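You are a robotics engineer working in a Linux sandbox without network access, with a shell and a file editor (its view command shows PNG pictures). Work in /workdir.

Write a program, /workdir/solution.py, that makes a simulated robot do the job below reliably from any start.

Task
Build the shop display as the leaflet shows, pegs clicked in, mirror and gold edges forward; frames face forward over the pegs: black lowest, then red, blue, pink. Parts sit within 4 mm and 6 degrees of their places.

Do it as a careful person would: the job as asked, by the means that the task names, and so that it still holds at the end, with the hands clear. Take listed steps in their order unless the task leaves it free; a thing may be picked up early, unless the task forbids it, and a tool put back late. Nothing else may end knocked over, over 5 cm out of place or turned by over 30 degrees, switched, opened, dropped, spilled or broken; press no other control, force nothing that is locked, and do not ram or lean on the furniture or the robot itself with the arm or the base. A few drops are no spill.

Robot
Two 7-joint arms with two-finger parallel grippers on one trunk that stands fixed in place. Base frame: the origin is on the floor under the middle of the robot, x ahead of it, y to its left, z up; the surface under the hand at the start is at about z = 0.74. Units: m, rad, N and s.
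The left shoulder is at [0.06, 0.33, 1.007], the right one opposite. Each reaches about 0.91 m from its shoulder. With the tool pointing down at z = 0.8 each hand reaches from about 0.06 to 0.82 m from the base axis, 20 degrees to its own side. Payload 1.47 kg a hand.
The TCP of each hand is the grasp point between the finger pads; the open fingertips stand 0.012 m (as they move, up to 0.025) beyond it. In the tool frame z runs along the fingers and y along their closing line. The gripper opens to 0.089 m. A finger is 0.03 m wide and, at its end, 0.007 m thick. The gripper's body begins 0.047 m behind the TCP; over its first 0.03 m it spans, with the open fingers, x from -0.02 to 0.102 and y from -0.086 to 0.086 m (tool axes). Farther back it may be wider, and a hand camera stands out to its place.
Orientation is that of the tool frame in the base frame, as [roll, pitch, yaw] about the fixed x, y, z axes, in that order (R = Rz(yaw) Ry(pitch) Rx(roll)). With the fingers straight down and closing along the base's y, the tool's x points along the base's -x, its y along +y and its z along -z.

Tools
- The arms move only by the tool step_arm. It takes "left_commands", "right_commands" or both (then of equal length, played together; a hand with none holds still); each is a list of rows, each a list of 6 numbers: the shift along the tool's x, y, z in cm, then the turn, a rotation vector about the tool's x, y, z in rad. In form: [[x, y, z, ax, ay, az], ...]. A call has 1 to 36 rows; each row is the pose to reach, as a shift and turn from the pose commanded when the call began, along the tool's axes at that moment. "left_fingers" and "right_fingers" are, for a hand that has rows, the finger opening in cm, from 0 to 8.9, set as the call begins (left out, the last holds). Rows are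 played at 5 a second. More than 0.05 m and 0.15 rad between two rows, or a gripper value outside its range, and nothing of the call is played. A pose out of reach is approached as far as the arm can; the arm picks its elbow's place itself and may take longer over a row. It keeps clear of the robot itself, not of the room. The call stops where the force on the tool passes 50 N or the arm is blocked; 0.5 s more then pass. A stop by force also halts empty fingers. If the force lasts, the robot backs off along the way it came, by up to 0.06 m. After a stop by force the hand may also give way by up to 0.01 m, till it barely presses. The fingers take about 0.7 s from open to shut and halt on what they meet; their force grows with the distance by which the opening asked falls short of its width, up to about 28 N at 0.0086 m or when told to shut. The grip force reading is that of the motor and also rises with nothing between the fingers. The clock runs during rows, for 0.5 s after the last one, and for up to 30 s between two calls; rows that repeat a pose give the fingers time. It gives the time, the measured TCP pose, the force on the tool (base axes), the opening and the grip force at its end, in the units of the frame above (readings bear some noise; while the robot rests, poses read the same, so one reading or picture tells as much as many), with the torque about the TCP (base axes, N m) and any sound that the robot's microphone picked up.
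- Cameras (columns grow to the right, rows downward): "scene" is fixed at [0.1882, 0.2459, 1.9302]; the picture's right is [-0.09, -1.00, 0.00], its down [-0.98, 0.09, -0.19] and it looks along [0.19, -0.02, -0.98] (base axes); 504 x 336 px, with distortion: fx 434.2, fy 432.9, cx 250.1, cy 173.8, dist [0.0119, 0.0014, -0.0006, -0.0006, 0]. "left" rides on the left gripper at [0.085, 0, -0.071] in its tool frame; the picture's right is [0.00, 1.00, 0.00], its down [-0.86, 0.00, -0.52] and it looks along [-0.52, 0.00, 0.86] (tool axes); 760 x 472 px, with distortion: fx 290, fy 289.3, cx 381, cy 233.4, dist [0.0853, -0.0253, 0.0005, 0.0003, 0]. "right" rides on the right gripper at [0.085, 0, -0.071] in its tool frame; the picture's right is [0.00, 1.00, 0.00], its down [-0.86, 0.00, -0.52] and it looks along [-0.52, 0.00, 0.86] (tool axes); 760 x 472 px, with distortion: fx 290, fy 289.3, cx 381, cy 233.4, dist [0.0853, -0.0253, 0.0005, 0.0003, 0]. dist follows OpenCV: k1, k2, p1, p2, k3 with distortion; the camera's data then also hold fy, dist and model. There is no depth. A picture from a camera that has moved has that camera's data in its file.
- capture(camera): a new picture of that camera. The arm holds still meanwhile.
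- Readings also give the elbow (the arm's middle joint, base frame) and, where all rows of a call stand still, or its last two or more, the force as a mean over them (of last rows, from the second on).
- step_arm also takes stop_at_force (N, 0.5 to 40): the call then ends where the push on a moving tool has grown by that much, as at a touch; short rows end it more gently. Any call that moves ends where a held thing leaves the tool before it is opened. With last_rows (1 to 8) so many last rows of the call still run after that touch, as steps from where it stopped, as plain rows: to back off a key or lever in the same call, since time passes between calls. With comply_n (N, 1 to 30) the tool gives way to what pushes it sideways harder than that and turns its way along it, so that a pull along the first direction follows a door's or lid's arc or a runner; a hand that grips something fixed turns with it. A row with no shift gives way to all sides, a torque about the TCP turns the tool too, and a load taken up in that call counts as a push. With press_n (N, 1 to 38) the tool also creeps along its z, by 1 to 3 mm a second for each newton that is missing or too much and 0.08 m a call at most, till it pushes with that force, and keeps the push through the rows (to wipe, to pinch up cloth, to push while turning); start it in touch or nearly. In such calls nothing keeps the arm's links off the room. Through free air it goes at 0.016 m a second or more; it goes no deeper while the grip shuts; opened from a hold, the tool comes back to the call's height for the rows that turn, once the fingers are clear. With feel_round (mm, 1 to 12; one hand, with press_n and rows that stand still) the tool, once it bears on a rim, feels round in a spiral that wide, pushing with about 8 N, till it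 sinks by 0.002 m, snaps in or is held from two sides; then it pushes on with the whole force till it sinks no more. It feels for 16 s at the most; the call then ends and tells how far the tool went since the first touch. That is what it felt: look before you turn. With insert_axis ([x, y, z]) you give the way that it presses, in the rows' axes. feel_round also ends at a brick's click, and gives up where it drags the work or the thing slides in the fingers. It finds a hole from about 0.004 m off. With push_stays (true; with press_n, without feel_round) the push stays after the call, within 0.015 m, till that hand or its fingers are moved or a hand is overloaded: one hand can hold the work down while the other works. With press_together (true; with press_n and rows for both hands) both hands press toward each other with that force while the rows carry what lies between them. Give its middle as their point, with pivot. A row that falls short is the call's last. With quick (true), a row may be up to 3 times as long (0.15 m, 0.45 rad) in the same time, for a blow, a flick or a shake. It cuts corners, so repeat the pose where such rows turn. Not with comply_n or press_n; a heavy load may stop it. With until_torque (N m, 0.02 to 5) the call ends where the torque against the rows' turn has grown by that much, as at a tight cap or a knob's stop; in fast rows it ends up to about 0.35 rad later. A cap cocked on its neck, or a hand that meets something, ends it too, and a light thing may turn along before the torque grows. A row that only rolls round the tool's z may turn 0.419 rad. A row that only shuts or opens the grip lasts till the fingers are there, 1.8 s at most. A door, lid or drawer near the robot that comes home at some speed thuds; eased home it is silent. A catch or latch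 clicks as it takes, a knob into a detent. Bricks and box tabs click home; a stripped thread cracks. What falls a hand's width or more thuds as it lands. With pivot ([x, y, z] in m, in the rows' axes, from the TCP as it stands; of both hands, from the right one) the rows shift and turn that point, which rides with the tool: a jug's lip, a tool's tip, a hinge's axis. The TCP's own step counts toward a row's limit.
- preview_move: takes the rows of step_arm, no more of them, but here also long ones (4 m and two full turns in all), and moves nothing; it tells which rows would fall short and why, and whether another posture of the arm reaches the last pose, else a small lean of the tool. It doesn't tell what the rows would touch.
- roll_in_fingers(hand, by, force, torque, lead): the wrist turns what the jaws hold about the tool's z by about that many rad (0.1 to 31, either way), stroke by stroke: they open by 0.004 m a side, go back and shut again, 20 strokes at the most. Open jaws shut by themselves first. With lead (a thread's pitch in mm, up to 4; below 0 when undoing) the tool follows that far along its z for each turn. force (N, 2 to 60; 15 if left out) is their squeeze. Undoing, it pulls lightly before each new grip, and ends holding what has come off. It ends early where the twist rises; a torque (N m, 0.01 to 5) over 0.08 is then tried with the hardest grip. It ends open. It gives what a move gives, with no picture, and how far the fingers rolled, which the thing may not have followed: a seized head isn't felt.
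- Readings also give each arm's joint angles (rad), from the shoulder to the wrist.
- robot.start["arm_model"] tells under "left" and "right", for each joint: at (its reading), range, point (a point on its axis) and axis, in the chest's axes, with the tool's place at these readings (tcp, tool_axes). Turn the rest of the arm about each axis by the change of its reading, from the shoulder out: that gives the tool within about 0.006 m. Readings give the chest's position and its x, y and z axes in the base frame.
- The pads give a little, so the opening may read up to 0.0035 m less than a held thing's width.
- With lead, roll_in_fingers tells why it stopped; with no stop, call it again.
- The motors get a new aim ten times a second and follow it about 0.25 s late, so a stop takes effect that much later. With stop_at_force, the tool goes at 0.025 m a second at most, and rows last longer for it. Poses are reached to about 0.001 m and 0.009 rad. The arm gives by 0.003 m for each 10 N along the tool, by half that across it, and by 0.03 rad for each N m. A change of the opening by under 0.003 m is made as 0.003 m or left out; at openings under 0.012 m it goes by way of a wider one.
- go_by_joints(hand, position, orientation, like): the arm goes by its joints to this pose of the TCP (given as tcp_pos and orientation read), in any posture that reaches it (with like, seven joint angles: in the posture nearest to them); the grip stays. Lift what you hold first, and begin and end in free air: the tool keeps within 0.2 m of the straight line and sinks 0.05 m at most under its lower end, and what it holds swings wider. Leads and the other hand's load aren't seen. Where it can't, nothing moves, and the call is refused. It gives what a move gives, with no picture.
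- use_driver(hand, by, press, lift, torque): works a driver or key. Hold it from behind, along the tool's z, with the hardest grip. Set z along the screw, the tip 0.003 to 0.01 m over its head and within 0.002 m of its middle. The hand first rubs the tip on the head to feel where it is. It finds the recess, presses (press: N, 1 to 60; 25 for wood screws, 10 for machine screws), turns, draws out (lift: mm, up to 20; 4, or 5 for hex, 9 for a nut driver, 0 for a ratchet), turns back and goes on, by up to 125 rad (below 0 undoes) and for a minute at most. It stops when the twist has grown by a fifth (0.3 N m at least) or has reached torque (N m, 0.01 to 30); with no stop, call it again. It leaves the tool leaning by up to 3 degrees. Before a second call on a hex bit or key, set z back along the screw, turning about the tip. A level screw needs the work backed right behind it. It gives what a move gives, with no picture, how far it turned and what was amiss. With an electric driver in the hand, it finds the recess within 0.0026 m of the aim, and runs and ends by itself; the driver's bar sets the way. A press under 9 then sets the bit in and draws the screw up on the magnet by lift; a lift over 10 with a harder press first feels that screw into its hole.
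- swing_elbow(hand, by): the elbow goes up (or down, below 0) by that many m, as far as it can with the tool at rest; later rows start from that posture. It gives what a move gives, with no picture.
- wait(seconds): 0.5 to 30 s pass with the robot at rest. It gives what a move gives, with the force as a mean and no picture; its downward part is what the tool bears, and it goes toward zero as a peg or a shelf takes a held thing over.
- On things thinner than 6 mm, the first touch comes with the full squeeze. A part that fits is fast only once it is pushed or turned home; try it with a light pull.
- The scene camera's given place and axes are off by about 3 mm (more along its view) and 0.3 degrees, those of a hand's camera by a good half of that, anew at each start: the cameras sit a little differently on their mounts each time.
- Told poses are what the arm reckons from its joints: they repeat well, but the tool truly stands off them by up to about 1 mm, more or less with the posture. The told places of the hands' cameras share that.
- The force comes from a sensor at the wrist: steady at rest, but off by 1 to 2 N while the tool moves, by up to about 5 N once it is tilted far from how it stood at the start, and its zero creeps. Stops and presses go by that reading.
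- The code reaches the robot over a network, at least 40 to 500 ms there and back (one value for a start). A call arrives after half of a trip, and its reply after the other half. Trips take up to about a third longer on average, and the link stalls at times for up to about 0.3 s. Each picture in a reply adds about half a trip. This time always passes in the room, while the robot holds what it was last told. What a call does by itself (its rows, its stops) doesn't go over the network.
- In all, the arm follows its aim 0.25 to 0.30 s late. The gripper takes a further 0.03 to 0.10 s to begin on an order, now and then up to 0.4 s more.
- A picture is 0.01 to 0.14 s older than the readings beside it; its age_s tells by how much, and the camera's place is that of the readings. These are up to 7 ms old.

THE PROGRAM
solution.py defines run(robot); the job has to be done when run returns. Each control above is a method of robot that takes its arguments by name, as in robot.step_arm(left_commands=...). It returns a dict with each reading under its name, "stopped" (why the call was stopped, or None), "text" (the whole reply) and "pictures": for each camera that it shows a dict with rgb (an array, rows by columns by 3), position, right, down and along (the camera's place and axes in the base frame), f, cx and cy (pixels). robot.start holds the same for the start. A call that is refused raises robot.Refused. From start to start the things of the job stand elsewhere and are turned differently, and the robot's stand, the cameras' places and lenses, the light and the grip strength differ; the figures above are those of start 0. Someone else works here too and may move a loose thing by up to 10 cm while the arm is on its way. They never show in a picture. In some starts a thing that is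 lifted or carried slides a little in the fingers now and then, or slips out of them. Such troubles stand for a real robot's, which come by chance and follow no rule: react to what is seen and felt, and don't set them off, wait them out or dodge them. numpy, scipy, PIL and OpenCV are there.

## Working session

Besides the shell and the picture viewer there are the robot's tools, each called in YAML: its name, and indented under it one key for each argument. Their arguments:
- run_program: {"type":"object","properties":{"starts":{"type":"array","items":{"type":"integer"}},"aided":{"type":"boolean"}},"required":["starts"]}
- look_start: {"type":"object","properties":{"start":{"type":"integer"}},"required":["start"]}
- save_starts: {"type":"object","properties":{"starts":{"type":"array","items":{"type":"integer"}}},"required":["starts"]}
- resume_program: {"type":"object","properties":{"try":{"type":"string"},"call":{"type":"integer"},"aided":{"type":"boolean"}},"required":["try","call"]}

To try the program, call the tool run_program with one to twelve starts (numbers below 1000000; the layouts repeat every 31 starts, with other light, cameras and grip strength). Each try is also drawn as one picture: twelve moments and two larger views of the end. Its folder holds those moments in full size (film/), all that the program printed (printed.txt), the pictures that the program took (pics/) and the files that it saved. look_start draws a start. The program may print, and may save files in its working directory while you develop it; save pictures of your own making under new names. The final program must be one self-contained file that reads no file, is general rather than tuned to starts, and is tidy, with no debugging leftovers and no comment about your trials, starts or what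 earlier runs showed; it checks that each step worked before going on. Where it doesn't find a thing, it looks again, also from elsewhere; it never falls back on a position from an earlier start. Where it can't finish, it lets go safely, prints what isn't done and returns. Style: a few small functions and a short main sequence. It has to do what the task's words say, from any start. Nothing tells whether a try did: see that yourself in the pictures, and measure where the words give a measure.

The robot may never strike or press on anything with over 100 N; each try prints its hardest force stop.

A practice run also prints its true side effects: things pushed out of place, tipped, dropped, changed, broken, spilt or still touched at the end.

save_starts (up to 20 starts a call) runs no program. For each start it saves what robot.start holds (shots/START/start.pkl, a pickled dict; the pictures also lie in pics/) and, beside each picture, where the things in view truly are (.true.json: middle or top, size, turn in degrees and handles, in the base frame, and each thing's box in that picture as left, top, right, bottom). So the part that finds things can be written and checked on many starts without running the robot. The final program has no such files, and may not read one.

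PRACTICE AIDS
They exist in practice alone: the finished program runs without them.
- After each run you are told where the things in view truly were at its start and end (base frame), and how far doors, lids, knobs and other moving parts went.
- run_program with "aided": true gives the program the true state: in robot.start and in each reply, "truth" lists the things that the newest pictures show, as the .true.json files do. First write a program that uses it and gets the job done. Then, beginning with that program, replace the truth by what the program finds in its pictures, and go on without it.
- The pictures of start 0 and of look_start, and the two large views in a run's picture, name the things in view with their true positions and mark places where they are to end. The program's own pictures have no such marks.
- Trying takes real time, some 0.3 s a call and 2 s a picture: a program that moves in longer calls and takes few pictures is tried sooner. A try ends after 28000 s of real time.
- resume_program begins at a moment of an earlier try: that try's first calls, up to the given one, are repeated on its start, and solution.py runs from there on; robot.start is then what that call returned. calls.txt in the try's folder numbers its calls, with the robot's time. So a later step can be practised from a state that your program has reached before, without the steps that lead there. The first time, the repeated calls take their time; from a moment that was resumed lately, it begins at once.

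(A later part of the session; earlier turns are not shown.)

View /workdir/view/a.png

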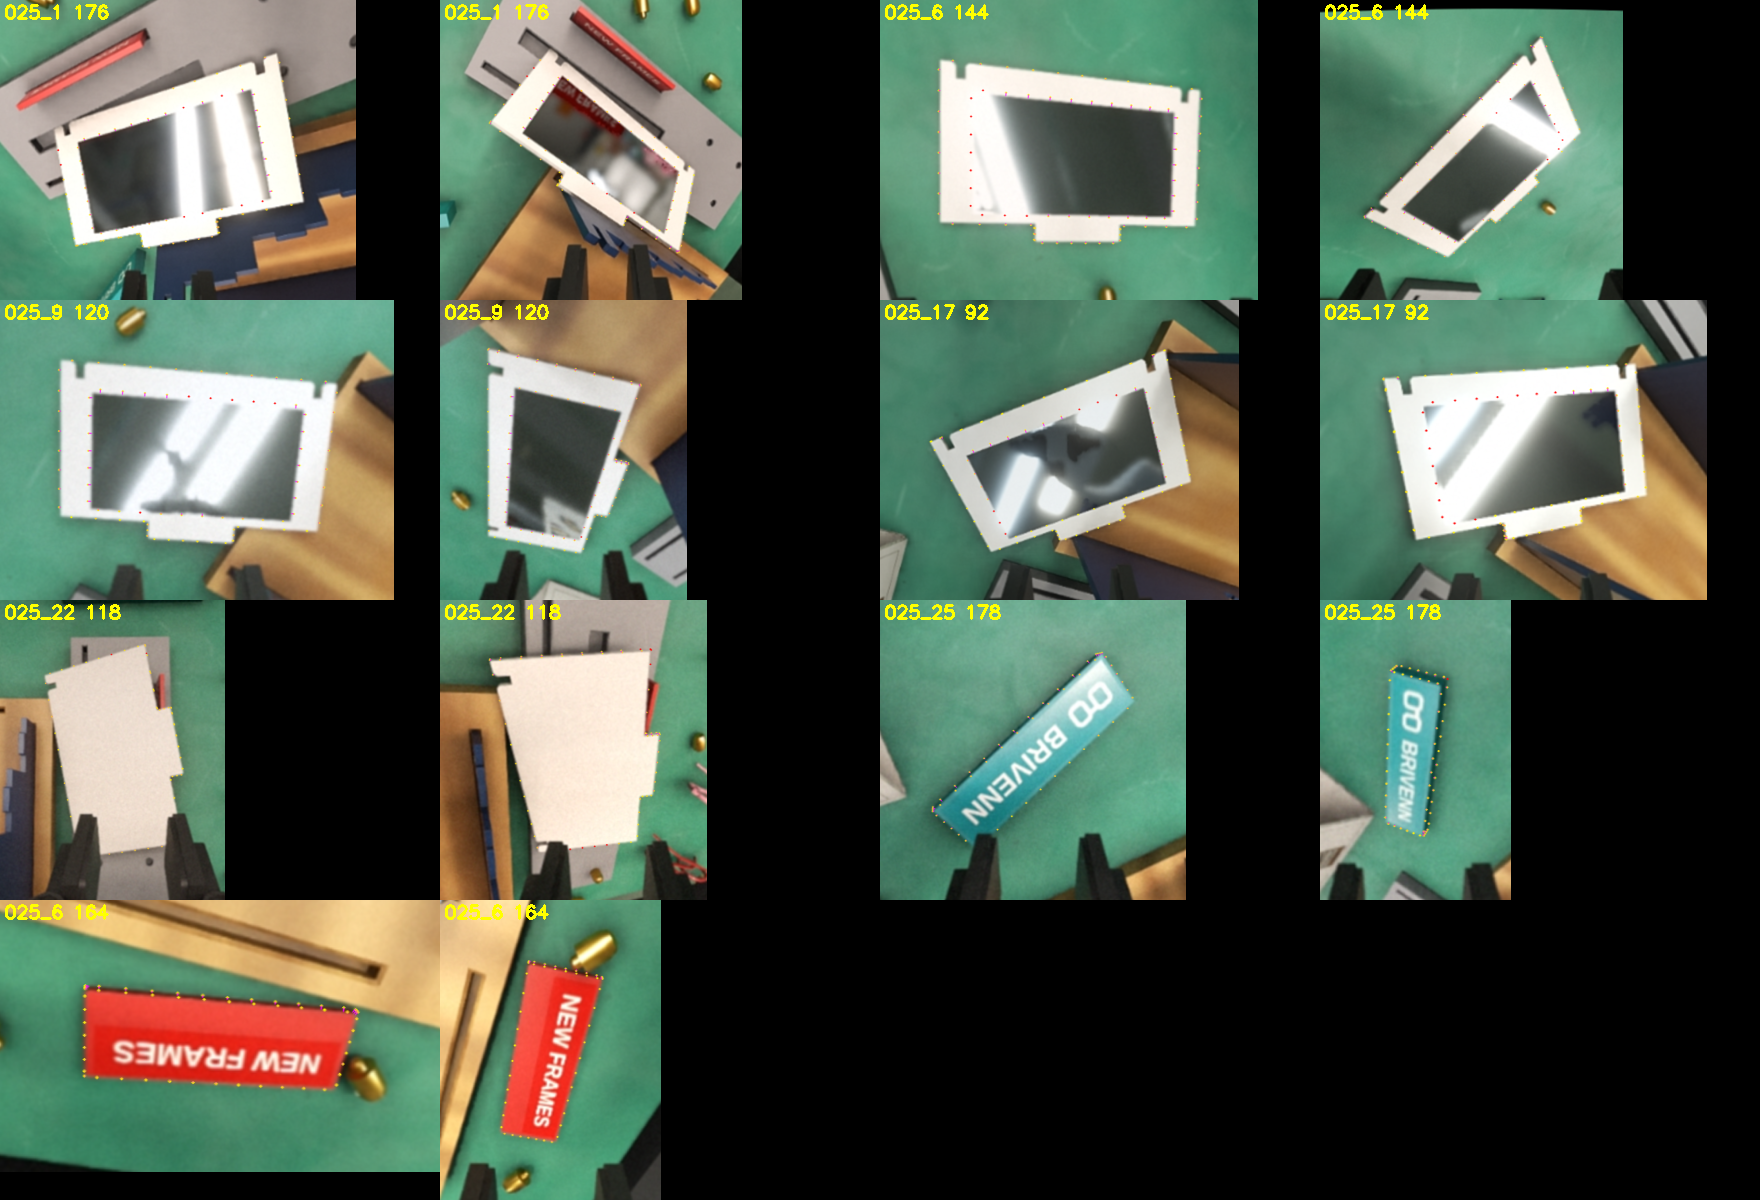

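```bash
cd /workdir && wc -l src/*.py && cat src/d_parts.py src/f_plans.py
```

```text
   224 src/a_geometry.py
   321 src/b_vision.py
   288 src/c_arms.py
   179 src/d_parts.py
   354 src/e_bench.py
   198 src/f_plans.py
   295 src/g_skills.py
   162 src/h_run.py
  2021 total


# ---------------------------------------------------------------- how each part is held and where it goes

GRASP = np.dtype([('tool', float, (4, 4)), ('entry', float, (4, 4)), ('at', float, 3), ('width', float), ('opening', float),
                  ('cost', float), ('taking', BOX, 15), ('leaving', BOX, 15)])
RELEASE = 7 * MM


def swept_hand(width, opening):
    """The room that the gripper needs to go from one opening to the other."""
    hand = joined([gripper(opening), gripper(width)[:2]])
    hand['half'][6:-2] += 2 * MM
    return hand


def pinches(at, across, down, width, depth, cost=0, tilts=(0, 22, -22, 45, -45, 62, -62), lean=(0, 0, 0), spare=12, aside=0):
    """Grasps about a point of a part (mm, degrees): the pads close across it and reach so deep beyond it.

    Each tilt turns the tool about its closing line. With a lean, the fingers come round the part askew, and
    the part turns to them as they close. They open so much wider than the part, and stand so far aside along it.
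    """
    at, width, depth, opening = np.multiply(at, MM), width * MM, depth * MM, min(width + spare, 88) * MM
    grasps = []
    for tilt, side in itertools.product(np.radians(tilts), (1, -1)):
        sin, cos, back = abs(math.sin(tilt)) + 1e-9, math.cos(tilt), np.cross(across, down) * (1 if tilt >= 0 else -1)
        along, edge = cos * down - sin * back, cos * back + sin * down
        corner = at + depth * down + back * (min(depth * cos / sin, 0.03 * cos) - min(depth * sin / cos, 0.03 * sin)) / 2
        corner += aside * MM * np.cross(across, down)
        tool = pose_of(np.cross(side * across, along), side * across, along, corner - 0.015 * edge - tip_of(width) * along)
        entry = turn_about(at, np.radians(lean)) @ tool
        grasps.append((tool, entry, at, width, opening, cost + tilt ** 2 + length(np.radians(lean)) * 5,
                       moved(swept_hand(width, opening), entry), moved(swept_hand(width, width + RELEASE), tool)))
    return np.array(grasps, GRASP)


def panel_grasps():
    faces = [pinches(at, X, -Z, 5, depth, cost) for at, depth, cost in (
        ((0, 20, 78), 22, 0), ((0, 20, 80), 12, 0.5), ((0, 64, 100), 20, 1), ((0, -14, 54), 14, 1.5))]
    edges = [pinches(at, across, way * X, width, 1.3, cost, (0, 25, -25, 45, -45)) for way in (1, -1)
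             for at, across, width, cost in (((0, -36, 33.5), Z, 67, 1), ((0, 100, 140), Y, 22, 4), ((0, -86, 19.5), Z, 39, 5))]
    return faces + edges


def shelf_grasps():
    deep = [pinches((x, 0, 2.5), Y, way * Z, 48, 9, abs(x) / 50, spare=14) for way in (1, -1) for x in (0, 28, -28, 68, -68)]
    flat = [pinches((x, 0, 2.5), Y, way * Z, 48, 1.3, 2 + abs(x) / 50, (0, 25, -25, 45, -45)) for way in (1, -1) for x in (0, 45, -45)]
    leaning = [pinches((0, 0, 2.5), Y, way * Z, 48, 6, 0.5, (0, 22, -22), (lean, 0, 0), 16) for way in (1, -1) for lean in (10, -10)]
    faces = [pinches((x, -14 * way, 2.5), Z, way * Y, 5, 10, 3, (0, 45, -45)) for way in (1, -1) for x in (0, 55, -55)]
    return deep + flat + leaning + faces


def peg_grasps():
    sides = (X, Y, unit(X + Y), unit(X - Y))
    upright = [pinches((0, 0, 15), across, -Z, 13, depth, cost, (0,)) for across in sides for depth, cost in ((7.5, 0), (5.5, 1))]
    by_stem = [pinches((0, 0, -6.4), X, -Y, 13, 5.2, 0, (0,)), *(pinches((0, 0, 5), across, Z, 13, 3.6, 1, (0,)) for across in sides)]
    lying = [pinches((0, 0, 11), across, -Y, width, 5.2, cost, (0, 25, -25, 45, -45, 60, -60), (0, lean, 0), 16)
             for across, width, cost in ((X, 13, 0), (Z, 21, 1)) for lean in (0, 22, -22)]
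    askew = [(X, 13, lean, 16 + abs(lean) / 8) for lean in range(-60, 61, 12)] + [(Z, 21, lean, 14) for lean in (0, 11, -11, 22, -22)]
    in_a_gap = [pinches((0, 0, 11), across, -Y, width, 5.2, 2 + abs(aside) / 10, (0, 14, -14, 26, -26), (0, lean, 0), spare, aside)
                for across, width, lean, spare in askew for aside in (0, 4, -4, 8, -8)]
    return upright + by_stem + lying + in_a_gap


def mirror_grasps():
    faces = [pinches((x, 0, 88), Y, -Z, 4, 14, abs(x) / 60) for x in (0, 40, -40)]
    ends = [pinches((72 * way, 0, 70), Y, -way * X, 4, 12, 2, (0, 22, -22, 40, -40)) for way in (1, -1)]
    return faces + ends + [pinches((0, 0, 116.5), X, way * Y, 60, 0.8, 2, (0,)) for way in (1, -1)]


def sign_grasps(long, thick, high):
    faces = [pinches((x * long, 0, high - below), Y, -Z, thick, depth, abs(x) + cost)
             for x in (0, 0.3, -0.3) for below, depth, cost in ((10, high - 24, 0), (4, 3, 1.5))]
    leaning = [pinches((x * long, 0, high - 12), Y, -Z, thick, 8, abs(x), (0, 30, -30), (lean, 0, 0), 14 + 0.35 * abs(lean))
               for x in (0, 0.3, -0.3) for lean in (25, -25, 45, -45) if thick > 10]
    edges = [pinches((x * long, 0, high / 2), Z, way * Y, high, thick / 2 - 1.2, 1 + abs(x), (0, 25, -25, 45, -45))
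             for x in (0, 0.3, -0.3) for way in (1, -1)]
    return faces + leaning + edges + [pinches((0.3 * way * long, 0, 8), Y, Z, thick, 6, 2, (0, 45, -45)) for way in (1, -1)]


def frame_grasps():
    top = [pinches((x, y, 30), Y, -Z, width, depth, cost, spare=10)
           for x, y, width, depth, cost in ((32, 5.5, 19, 16, 0.3), (0, 7, 24, 8, 1), (-36, 9.5, 28, 14, 1))]
    end = [pinches((x, 4, 24), Y, -Z, width, 10, cost, tilts, spare=11)
           for x, width, cost, tilts in ((54, 15.5, -1, (-35, -50, -65)), (64, 13.5, -0.5, (-62, -68, -75)))]
    leaning = [pinches((x, y, 28), Y, -Z, width, 8, 1, (0, 30, -30), (lean, 0, 0), 12 + 0.35 * abs(lean))
               for x, y, width in ((36, 5, 18), (-36, 9.5, 28)) for lean in (25, -25, 45, -45)]
    flat = [pinches((x, y, 23.3), Z, way * Y, 45.7, depth, 2, (0, 25, -25), (lean, 0, 0))
            for x in (34.4, -34.4) for way, y, depth, lean in ((-1, -3, 0.6, 0), (1, -2.5, 5, 0), (1, -2.5, 4, 20))]
    foot = [pinches((x, -2, 5), Y, Z, 5, 6, 2, (0, 25, -25), (lean, 0, 0), 16) for x in (28, -28) for lean in (0, -25)]
    return top + end + leaning + flat + foot


@dataclass(eq=False)
class Kind:
    """A sort of thing: its shape, how it can lie, how it is held, and how it goes into its seat."""
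    name: str
    shape: Shape
    lies: tuple = ((0, 0, 0),)  # The turns (degrees) in which it rests on the bench; it is put aside in the first.
    twins: tuple = ((0, 0, 0),)  # The turns that leave it as it is.
    grasps: list = ()
    depth: float = 0  # How far it sinks into or over what takes it (mm).
    sidestep: float = 0  # How far in front of its seat it comes down (mm).
    drop: float = 0  # How far above its seat it is let go, for want of room for the fingers (mm).
    blank: tuple = ()  # Spans along x and z of a patch of its face that has print only when it is upside down (mm).
    push: float = 12  # The force to feel it home with; none for what is only set down.
    wobble: float = 0.008  # How much it may stand askew between the pads.

    def __post_init__(self):
        turns = pose(turn=np.radians(self.lies))
        self.resting = pose(np.outer(TABLE - place(turns, self.shape.corners)[..., 2].min(1), Z)) @ turns
        self.twins = np.array([turn_about(self.shape.centre, turn) for turn in np.radians(self.twins)])
        self.face = np.eye(3)[np.ptp(self.shape.corners, axis=0).argmin()]
        self.hull = box('grey', *np.c_[self.shape.corners.min(0), self.shape.corners.max(0)] / MM)
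        grasps = np.concatenate([np.zeros(0, GRASP), *self.grasps])
        self.grasps = grasps[clearance(grasps['taking'][:, :-2], self.shape.boxes) > 2 * MM] if len(grasps) else grasps

    def nearest_rest(self, where):
        return np.argmax(self.resting[:, 2, :3] @ where[2, :3])


FLAT, TWO_SIDED = ((90, 0, 0), (-90, 0, 0)), ((0, 0, 0), (0, 0, 180))
FRAME_LIES = [(turn, 0, 0) for turn in (0, 90, -75, -110, -147)]
KINDS = {kind.name: kind for kind in (
    Kind('plinth', PLINTH),
    Kind('side panel', PANEL, ((0, 90, 0), (0, -90, 0)), grasps=panel_grasps(), depth=12),
    Kind('shelf', SHELF, grasps=shelf_grasps(), depth=5, sidestep=4),
    Kind('peg', PEG, (FLAT[0], (180, 0, 0)), [(0, 0, turn) for turn in range(0, 360, 30)], peg_grasps(), depth=5, push=5),
    Kind('mirror', MIRROR, FLAT, grasps=mirror_grasps(), depth=34),
    Kind('header', HEADER, ((0, 0, 0), *FLAT), TWO_SIDED, sign_grasps(150, 12, 40), depth=12, blank=((-31, -25), (13, 27)), push=8),
    Kind('name plate', PLATE, FLAT, TWO_SIDED, sign_grasps(100, 4, 34), depth=6, drop=4, blank=((-38, 38), (12, 16)), push=8),
    *(Kind(f'{paint} frame', shape, FRAME_LIES, grasps=frame_grasps(), depth=16, push=0, wobble=0.08)
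      for paint, shape in FRAMES.items()))}


@dataclass(eq=False)
class Thing:
    kind: Kind
    pose: np.ndarray
    lost: bool = False
    fallen: bool = False
    missing: bool = False

    def __post_init__(self):
        self.origin, self.shunned = self.pose, np.zeros((2, len(self.kind.grasps)))

    def boxes(self):
        return moved(self.kind.shape.boxes, self.pose)

    def centre(self):
        return place(self.pose, self.kind.shape.centre)


@dataclass(eq=False)
class Seat:
    """A place in the display, in the plinth's frame, with the seats that bear it and the thing that is in it."""
    kind: Kind
    at: np.ndarray
    on: list
    thing: Thing = None
    clicked: bool = True

    def __post_init__(self):
        self.shunned = np.zeros((2, len(self.kind.grasps)))


def leaflet_seats():
    """The plinth's seat and then all others in the order of the leaflet."""
    def seat(name, at, *on):
        return Seat(KINDS[name], pose(np.multiply(at, MM)), list(on))

    plinth = seat('plinth', (0, 0, 0))
    panels = [seat('side panel', (x, 9, 8), plinth) for x in (78, -78)]
    shelves = [seat('shelf', (0, 50 * k - 77, 42 + 28 * k), *panels) for k in range(4)]
    pegs = [seat('peg', (0, 50 * k - 88, 42 + 28 * k), shelves[k]) for k in range(4)]
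    mirror = seat('mirror', (0, 109, 124), *panels)
    signs = [seat('header', (0, 109, 224), mirror), seat('name plate', (0, -116, 10), plinth)]
    frames = [seat(f'{paint} frame', (0, 50 * k - 86.3, 47 + 28 * k), shelves[k], pegs[k]) for k, paint in enumerate(FRAMES)]
    return [plinth, *panels, *shelves, *pegs, mirror, *signs, *frames]


# ---------------------------------------------------------------- choosing hands and grasps

HOVER = 0.05
HANDOVER_COST, ASIDE_COST = 7, 5


@dataclass
class Hold:
    arm: Arm
    grasp: np.void


@dataclass
class Plan:
    """How a thing is picked, and either where it is put aside or how it gets to its seat."""
    cost: float = math.inf
    first: Hold = None
    spot: np.ndarray = None
    twin: np.ndarray = None
    second: Hold = None
    meeting: np.ndarray = None


def way_out(tools):
    """The steepest way up along the pads."""
    return unit(Z - tools[..., 2:3, 1] * tools[..., :3, 1] - 0.02 * tools[..., :3, 2])


def hold_costs(arms, places, grasps, taking, obstacles):
    """By arm, place and grasp: the cost of taking or leaving a part there; infinite where the hand can't."""
    tools = (places[:, None] @ grasps['entry' if taking else 'tool']).reshape(-1, 4, 4)
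    hands = moved(grasps['taking' if taking else 'leaving'], places[:, None]).reshape(len(tools), -1)
    lowest = hands['pose'][..., 2, 3] - (np.abs(hands['pose'][..., 2, :3]) * hands['half']).sum(-1)
    live, gaps, ways = np.flatnonzero(lowest.min(1) > TABLE + 0.5 * MM), np.full(len(tools), 6 * MM), way_out(tools)
    for rise in (0, 0.008, 0.018, 0.032, HOVER):
        if len(live):
            gaps[live] = np.minimum(gaps[live], clearance(moved(hands[live], pose(rise * ways[live])), obstacles, 6 * MM))
            live = live[gaps[live] > 0.5 * MM]
    costs = np.full((len(arms), len(tools)), math.inf)
    for row, arm in zip(costs, arms if len(live) else ()):
        joints, reached = arm.chain.solve(tools[live])
        above, reached_above = arm.chain.solve(pose(HOVER * ways[live]) @ tools[live])
        reached &= reached_above & (np.abs(above - joints).max(1) < 0.8) & (np.abs(above[:, 6]) < arm.chain.high[6] - 0.07)
        reached &= clearance(arm.chain.links(joints), joined([TOP, BASES, obstacles]), MM) > 0
        row[live[reached]] = (np.maximum(strain(joints), strain(above)) + 3 * (1 - gaps[live] / (6 * MM)) ** 2)[reached]
    return costs.reshape(len(arms), len(places), -1) + grasps['cost']


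def cheapest(costs, count):
    """The indices of the lowest finite costs."""
    order = np.argsort(costs, axis=None)[:count]
    return list(zip(*np.unravel_index(order[np.isfinite(costs.ravel()[order])], costs.shape)))


class Seating:
    """For each arm and grasp: what it costs to get the held part into its seat, if need be by the other hand."""

    def __init__(self, bench, seat, site, obstacles):
        self.grasps, twins = seat.kind.grasps, seat.kind.twins
        costs = hold_costs(bench.arms, site @ seat.at @ twins, self.grasps, False, obstacles) + seat.shunned[:, None]
        self.twins, self.direct = twins[costs.argmin(1)], costs.min(1)
        self.costs, self.takers = self.direct.copy(), np.full(self.direct.shape, -1)
        square = np.abs(self.grasps['entry'] - self.grasps['tool']).max((1, 2)) < 1e-6
        for hand, taker in cheapest(np.where(square, self.direct, math.inf), 24):
            gaps = clearance(self.grasps['leaving'], self.grasps['taking'][taker], 6 * MM)
            apart = self.grasps['tool'][:, :3, 2] @ self.grasps['tool'][taker, :3, 2] < 0.4
            costs = HANDOVER_COST + self.direct[hand, taker] + self.grasps['cost'] + 3 * (1 - gaps / (6 * MM)) ** 2
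            better = apart & (gaps > 0.9 * MM) & (costs < self.costs[1 - hand])
            self.costs[1 - hand, better], self.takers[1 - hand, better] = costs[better], taker


def meeting_place(bench, thing, first, second):
    """A low pose of the part, over a clear piece of the bench, in which both hands can hold it; or None."""
    count, holds = 400, (first, second)
    backs = [-hold.grasp['tool'][:3, 2] for hold in holds]
    across = unit(backs[0] - backs[1]) * first.arm.sign
    up = unit(np.cross(np.cross(across, backs[0] + backs[1] + 0.01 * first.grasp['tool'][:3, 0]), across))
    upright = inverse(pose_of(np.cross(across, up), across, up, thing.kind.shape.centre))
    places = pose(RANDOM.uniform((0.33, -0.25, 0.79), (0.62, 0.25, 1.08), (count, 3)), RANDOM.normal(size=(count, 3)) * 0.35) @ upright
    obstacles, centres = joined([TOP, bench.boxes(thing), BASES]), place(places, thing.kind.shape.centre)
    below = moved(box('grey', 50, 50, (0, 100)), pose(centres * (1, 1, 0) + TABLE * Z))
    costs = 12 * centres[:, 2] - 30 * clearance(below, obstacles[1:], 0.06) + 30 * np.maximum(0, 0.15 - within(bench.outline, centres))
    costs[clearance(moved(thing.kind.shape.boxes, places), obstacles) < 0.025] = math.inf
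    links = []
    for hold in holds:
        tools = places @ hold.grasp['tool']
        for back in (HOVER, 0):
            joints, reached = hold.arm.chain.solve(tools @ pose(-back * Z))
            bodies = np.hstack([moved(hold.grasp['taking'], pose(-back * tools[:, :3, 2]) @ places), hold.arm.chain.links(joints)])
            costs += np.where(reached & (clearance(bodies, obstacles) > 0.025), strain(joints, 1) / 2, math.inf)
        links.append(hold.arm.chain.links(joints, 0))
    return next((places[k] for k, in cheapest(costs, 30) if clearance(links[0][[k]], links[1][k])[0] > 0.02), None)


def plan_seating(bench, thing, picks, seating):
    for hand, grasp in cheapest(picks + seating.costs, 4):
        first, taker = Hold(bench.arms[hand], seating.grasps[grasp]), seating.takers[hand, grasp]
        plan = Plan((picks + seating.costs)[hand, grasp], first, twin=seating.twins[hand, grasp])
        if taker >= 0:
            plan.second, plan.twin = Hold(bench.arms[1 - hand], seating.grasps[taker]), seating.twins[1 - hand, taker]
            plan.meeting = meeting_place(bench, thing, first, plan.second)
        if taker < 0 or plan.meeting is not None:
            return plan
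    return Plan()


def free_spots(bench, thing, resting, obstacles, count):
    """Poses like the resting one on clear pieces of the bench, away from its edge."""
    hull, tries = thing.kind.hull, 25 * count
    at = RANDOM.uniform(np.r_[bench.outline.min(0), 0], (0.78, bench.outline[:, 1].max(), 0), (tries, 3))
    spots = pose(at, np.outer(RANDOM.uniform(0, 2 * math.pi, tries), Z)) @ pose(-resting[:3, 3] * (1, 1, 0)) @ resting
    spots = spots[within(bench.outline, place(spots, corners(hull)[0])).min(1) > 0.035]
    return spots[clearance(moved(hull, spots), obstacles) > 0.025][:count]


def plan_resting(bench, thing, picks, seating, later, resting):
    now, grasps = bench.boxes(thing), thing.kind.grasps
    firsts = np.unique([grasp for row in picks for grasp, in cheapest(row, 8)])
    spots = free_spots(bench, thing, resting, joined([now, later]), 160)
    if not len(firsts) or not len(spots):
        return Plan()
    puts = hold_costs(bench.arms, spots, grasps[firsts], False, now) + picks[:, None, firsts]
    keep = [k for k, in cheapest(puts.min((0, 2)) + 3 * RANDOM.random(len(spots)), 70)]
    from_above = grasps['entry'][:, :3, 2] @ resting[2, :3] < -0.2
    seconds = np.unique([grasp for row in seating.costs for grasp, in cheapest(np.where(from_above, row, math.inf), 14)])
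    if not keep or not len(seconds):
        return Plan()
    onward = (hold_costs(bench.arms, spots[keep], grasps[seconds], True, later) + seating.costs[:, None, seconds]).min((0, 2))
    edge = 20 * np.maximum(0, 0.12 - within(bench.outline, spots[keep, :3, 3]))
    costs = ASIDE_COST + puts[:, keep] + (onward + edge + length((spots[keep] - thing.pose)[:, :2, 3]))[:, None]
    for hand, spot, grasp in cheapest(costs, 1):
        return Plan(costs[hand, spot, grasp], Hold(bench.arms[hand], grasps[firsts[grasp]]), spots[keep[spot]])
    return Plan()


def plan_aside(bench, thing, picks, seating, later):
    """Puts a thing where it can be taken to its seat from, with the later obstacles round it."""
    rests = thing.kind.resting[list({0, thing.kind.nearest_rest(thing.pose)})]
    return min((plan_resting(bench, thing, picks, seating, later, resting) for resting in rests), key=lambda plan: plan.cost)


def pick_costs(bench, thing, obstacles):
    return hold_costs(bench.arms, thing.pose[None], thing.kind.grasps, True, obstacles)[:, 0] + thing.shunned


def best_plan(bench, thing, seating):
    obstacles = bench.boxes(thing)
    picks = pick_costs(bench, thing, obstacles)
    plan = plan_seating(bench, thing, picks, seating)
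    if plan.cost > picks.min() + ASIDE_COST + seating.costs.min() + 2:
        plan = min(plan, plan_aside(bench, thing, picks, seating, obstacles), key=lambda each: each.cost)
    return plan


def display_before(bench, seat, site):
    """The boxes of all that will stand in the display when this seat's turn comes."""
    return joined(moved(each.kind.shape.boxes, site @ each.at) for each in bench.seats[:bench.seats.index(seat)])


def reach_costs(bench, sites):
    """For each pose of the plinth: how much harder than need be the seats above the side panels are to reach."""
    costs, fixtures = np.zeros(len(sites)), bench.boxes(bench.plinth, *bench.parts())
    for seat in bench.seats[:2:-1]:
        grasps, live = seat.kind.grasps, np.isfinite(costs)
        grasps = grasps[clearance(moved(grasps['leaving'], seat.at), display_before(bench, seat, np.eye(4)), MM) > 0.5 * MM]
        grasps = grasps[np.argsort(grasps['cost'])[:60]]
        if live.any():
            costs[live] += hold_costs(bench.arms, sites[live] @ seat.at, grasps, False, fixtures).min((0, 2)) - grasps['cost'][0]
    return costs


def swept_plinth(bench, site):
    """The room that the plinth needs on its way to a site."""
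    return moved(bench.plinth.kind.hull, straight(bench.plinth.pose, site, 0.025)).ravel()


def choose_site(bench):
    """Where to build: None for where the plinth stands, or a nearer place if some seats are hard to reach from there."""
    here, count = settled(bench, bench.plinth, bench.plinth.pose), 2000
    stay = reach_costs(bench, here[None])[0]
    if stay < 5:
        return None
    steps = RANDOM.uniform((-0.22, -0.08, 0, 0, 0, -0.35), (0, 0.08, 0, 0, 0, 0.35), (count, 6)) * RANDOM.random((count, 1)) ** 0.5
    if bench.site is not None:
        steps[0] = np.r_[(bench.site - here)[:3, 3], turn_of(bench.site @ inverse(here))]
    ways = nudged(here, np.zeros(3), steps[:, None] * np.linspace(0.2, 1, 5)[:, None])
    sweeps, hull = moved(bench.plinth.kind.hull, ways)[..., 0], corners(bench.plinth.kind.hull)[0]
    free = clearance(sweeps, bench.boxes(bench.plinth, *bench.parts())) > 6 * MM
    free &= within(bench.outline, place(ways[:, -1], hull)).min(1) > 0.02
    order = np.argsort((steps[:, 0] + 0.08 * RANDOM.random(count)) - (np.arange(count) == 0))
    picked = order[free[order]][:400:5]
    if not len(picked):
        return None
    crowd = sum(clearance(sweeps[picked], thing.boxes()) < 0.012 for thing in bench.loose() if not thing.lost)
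    costs = reach_costs(bench, ways[picked, -1]) + 20 * length(steps[picked, :3]) + 12 * np.abs(steps[picked, 5]) + 2 * crowd
    return ways[picked[costs.argmin()], -1] if costs.min() + 3 < stay else None
```

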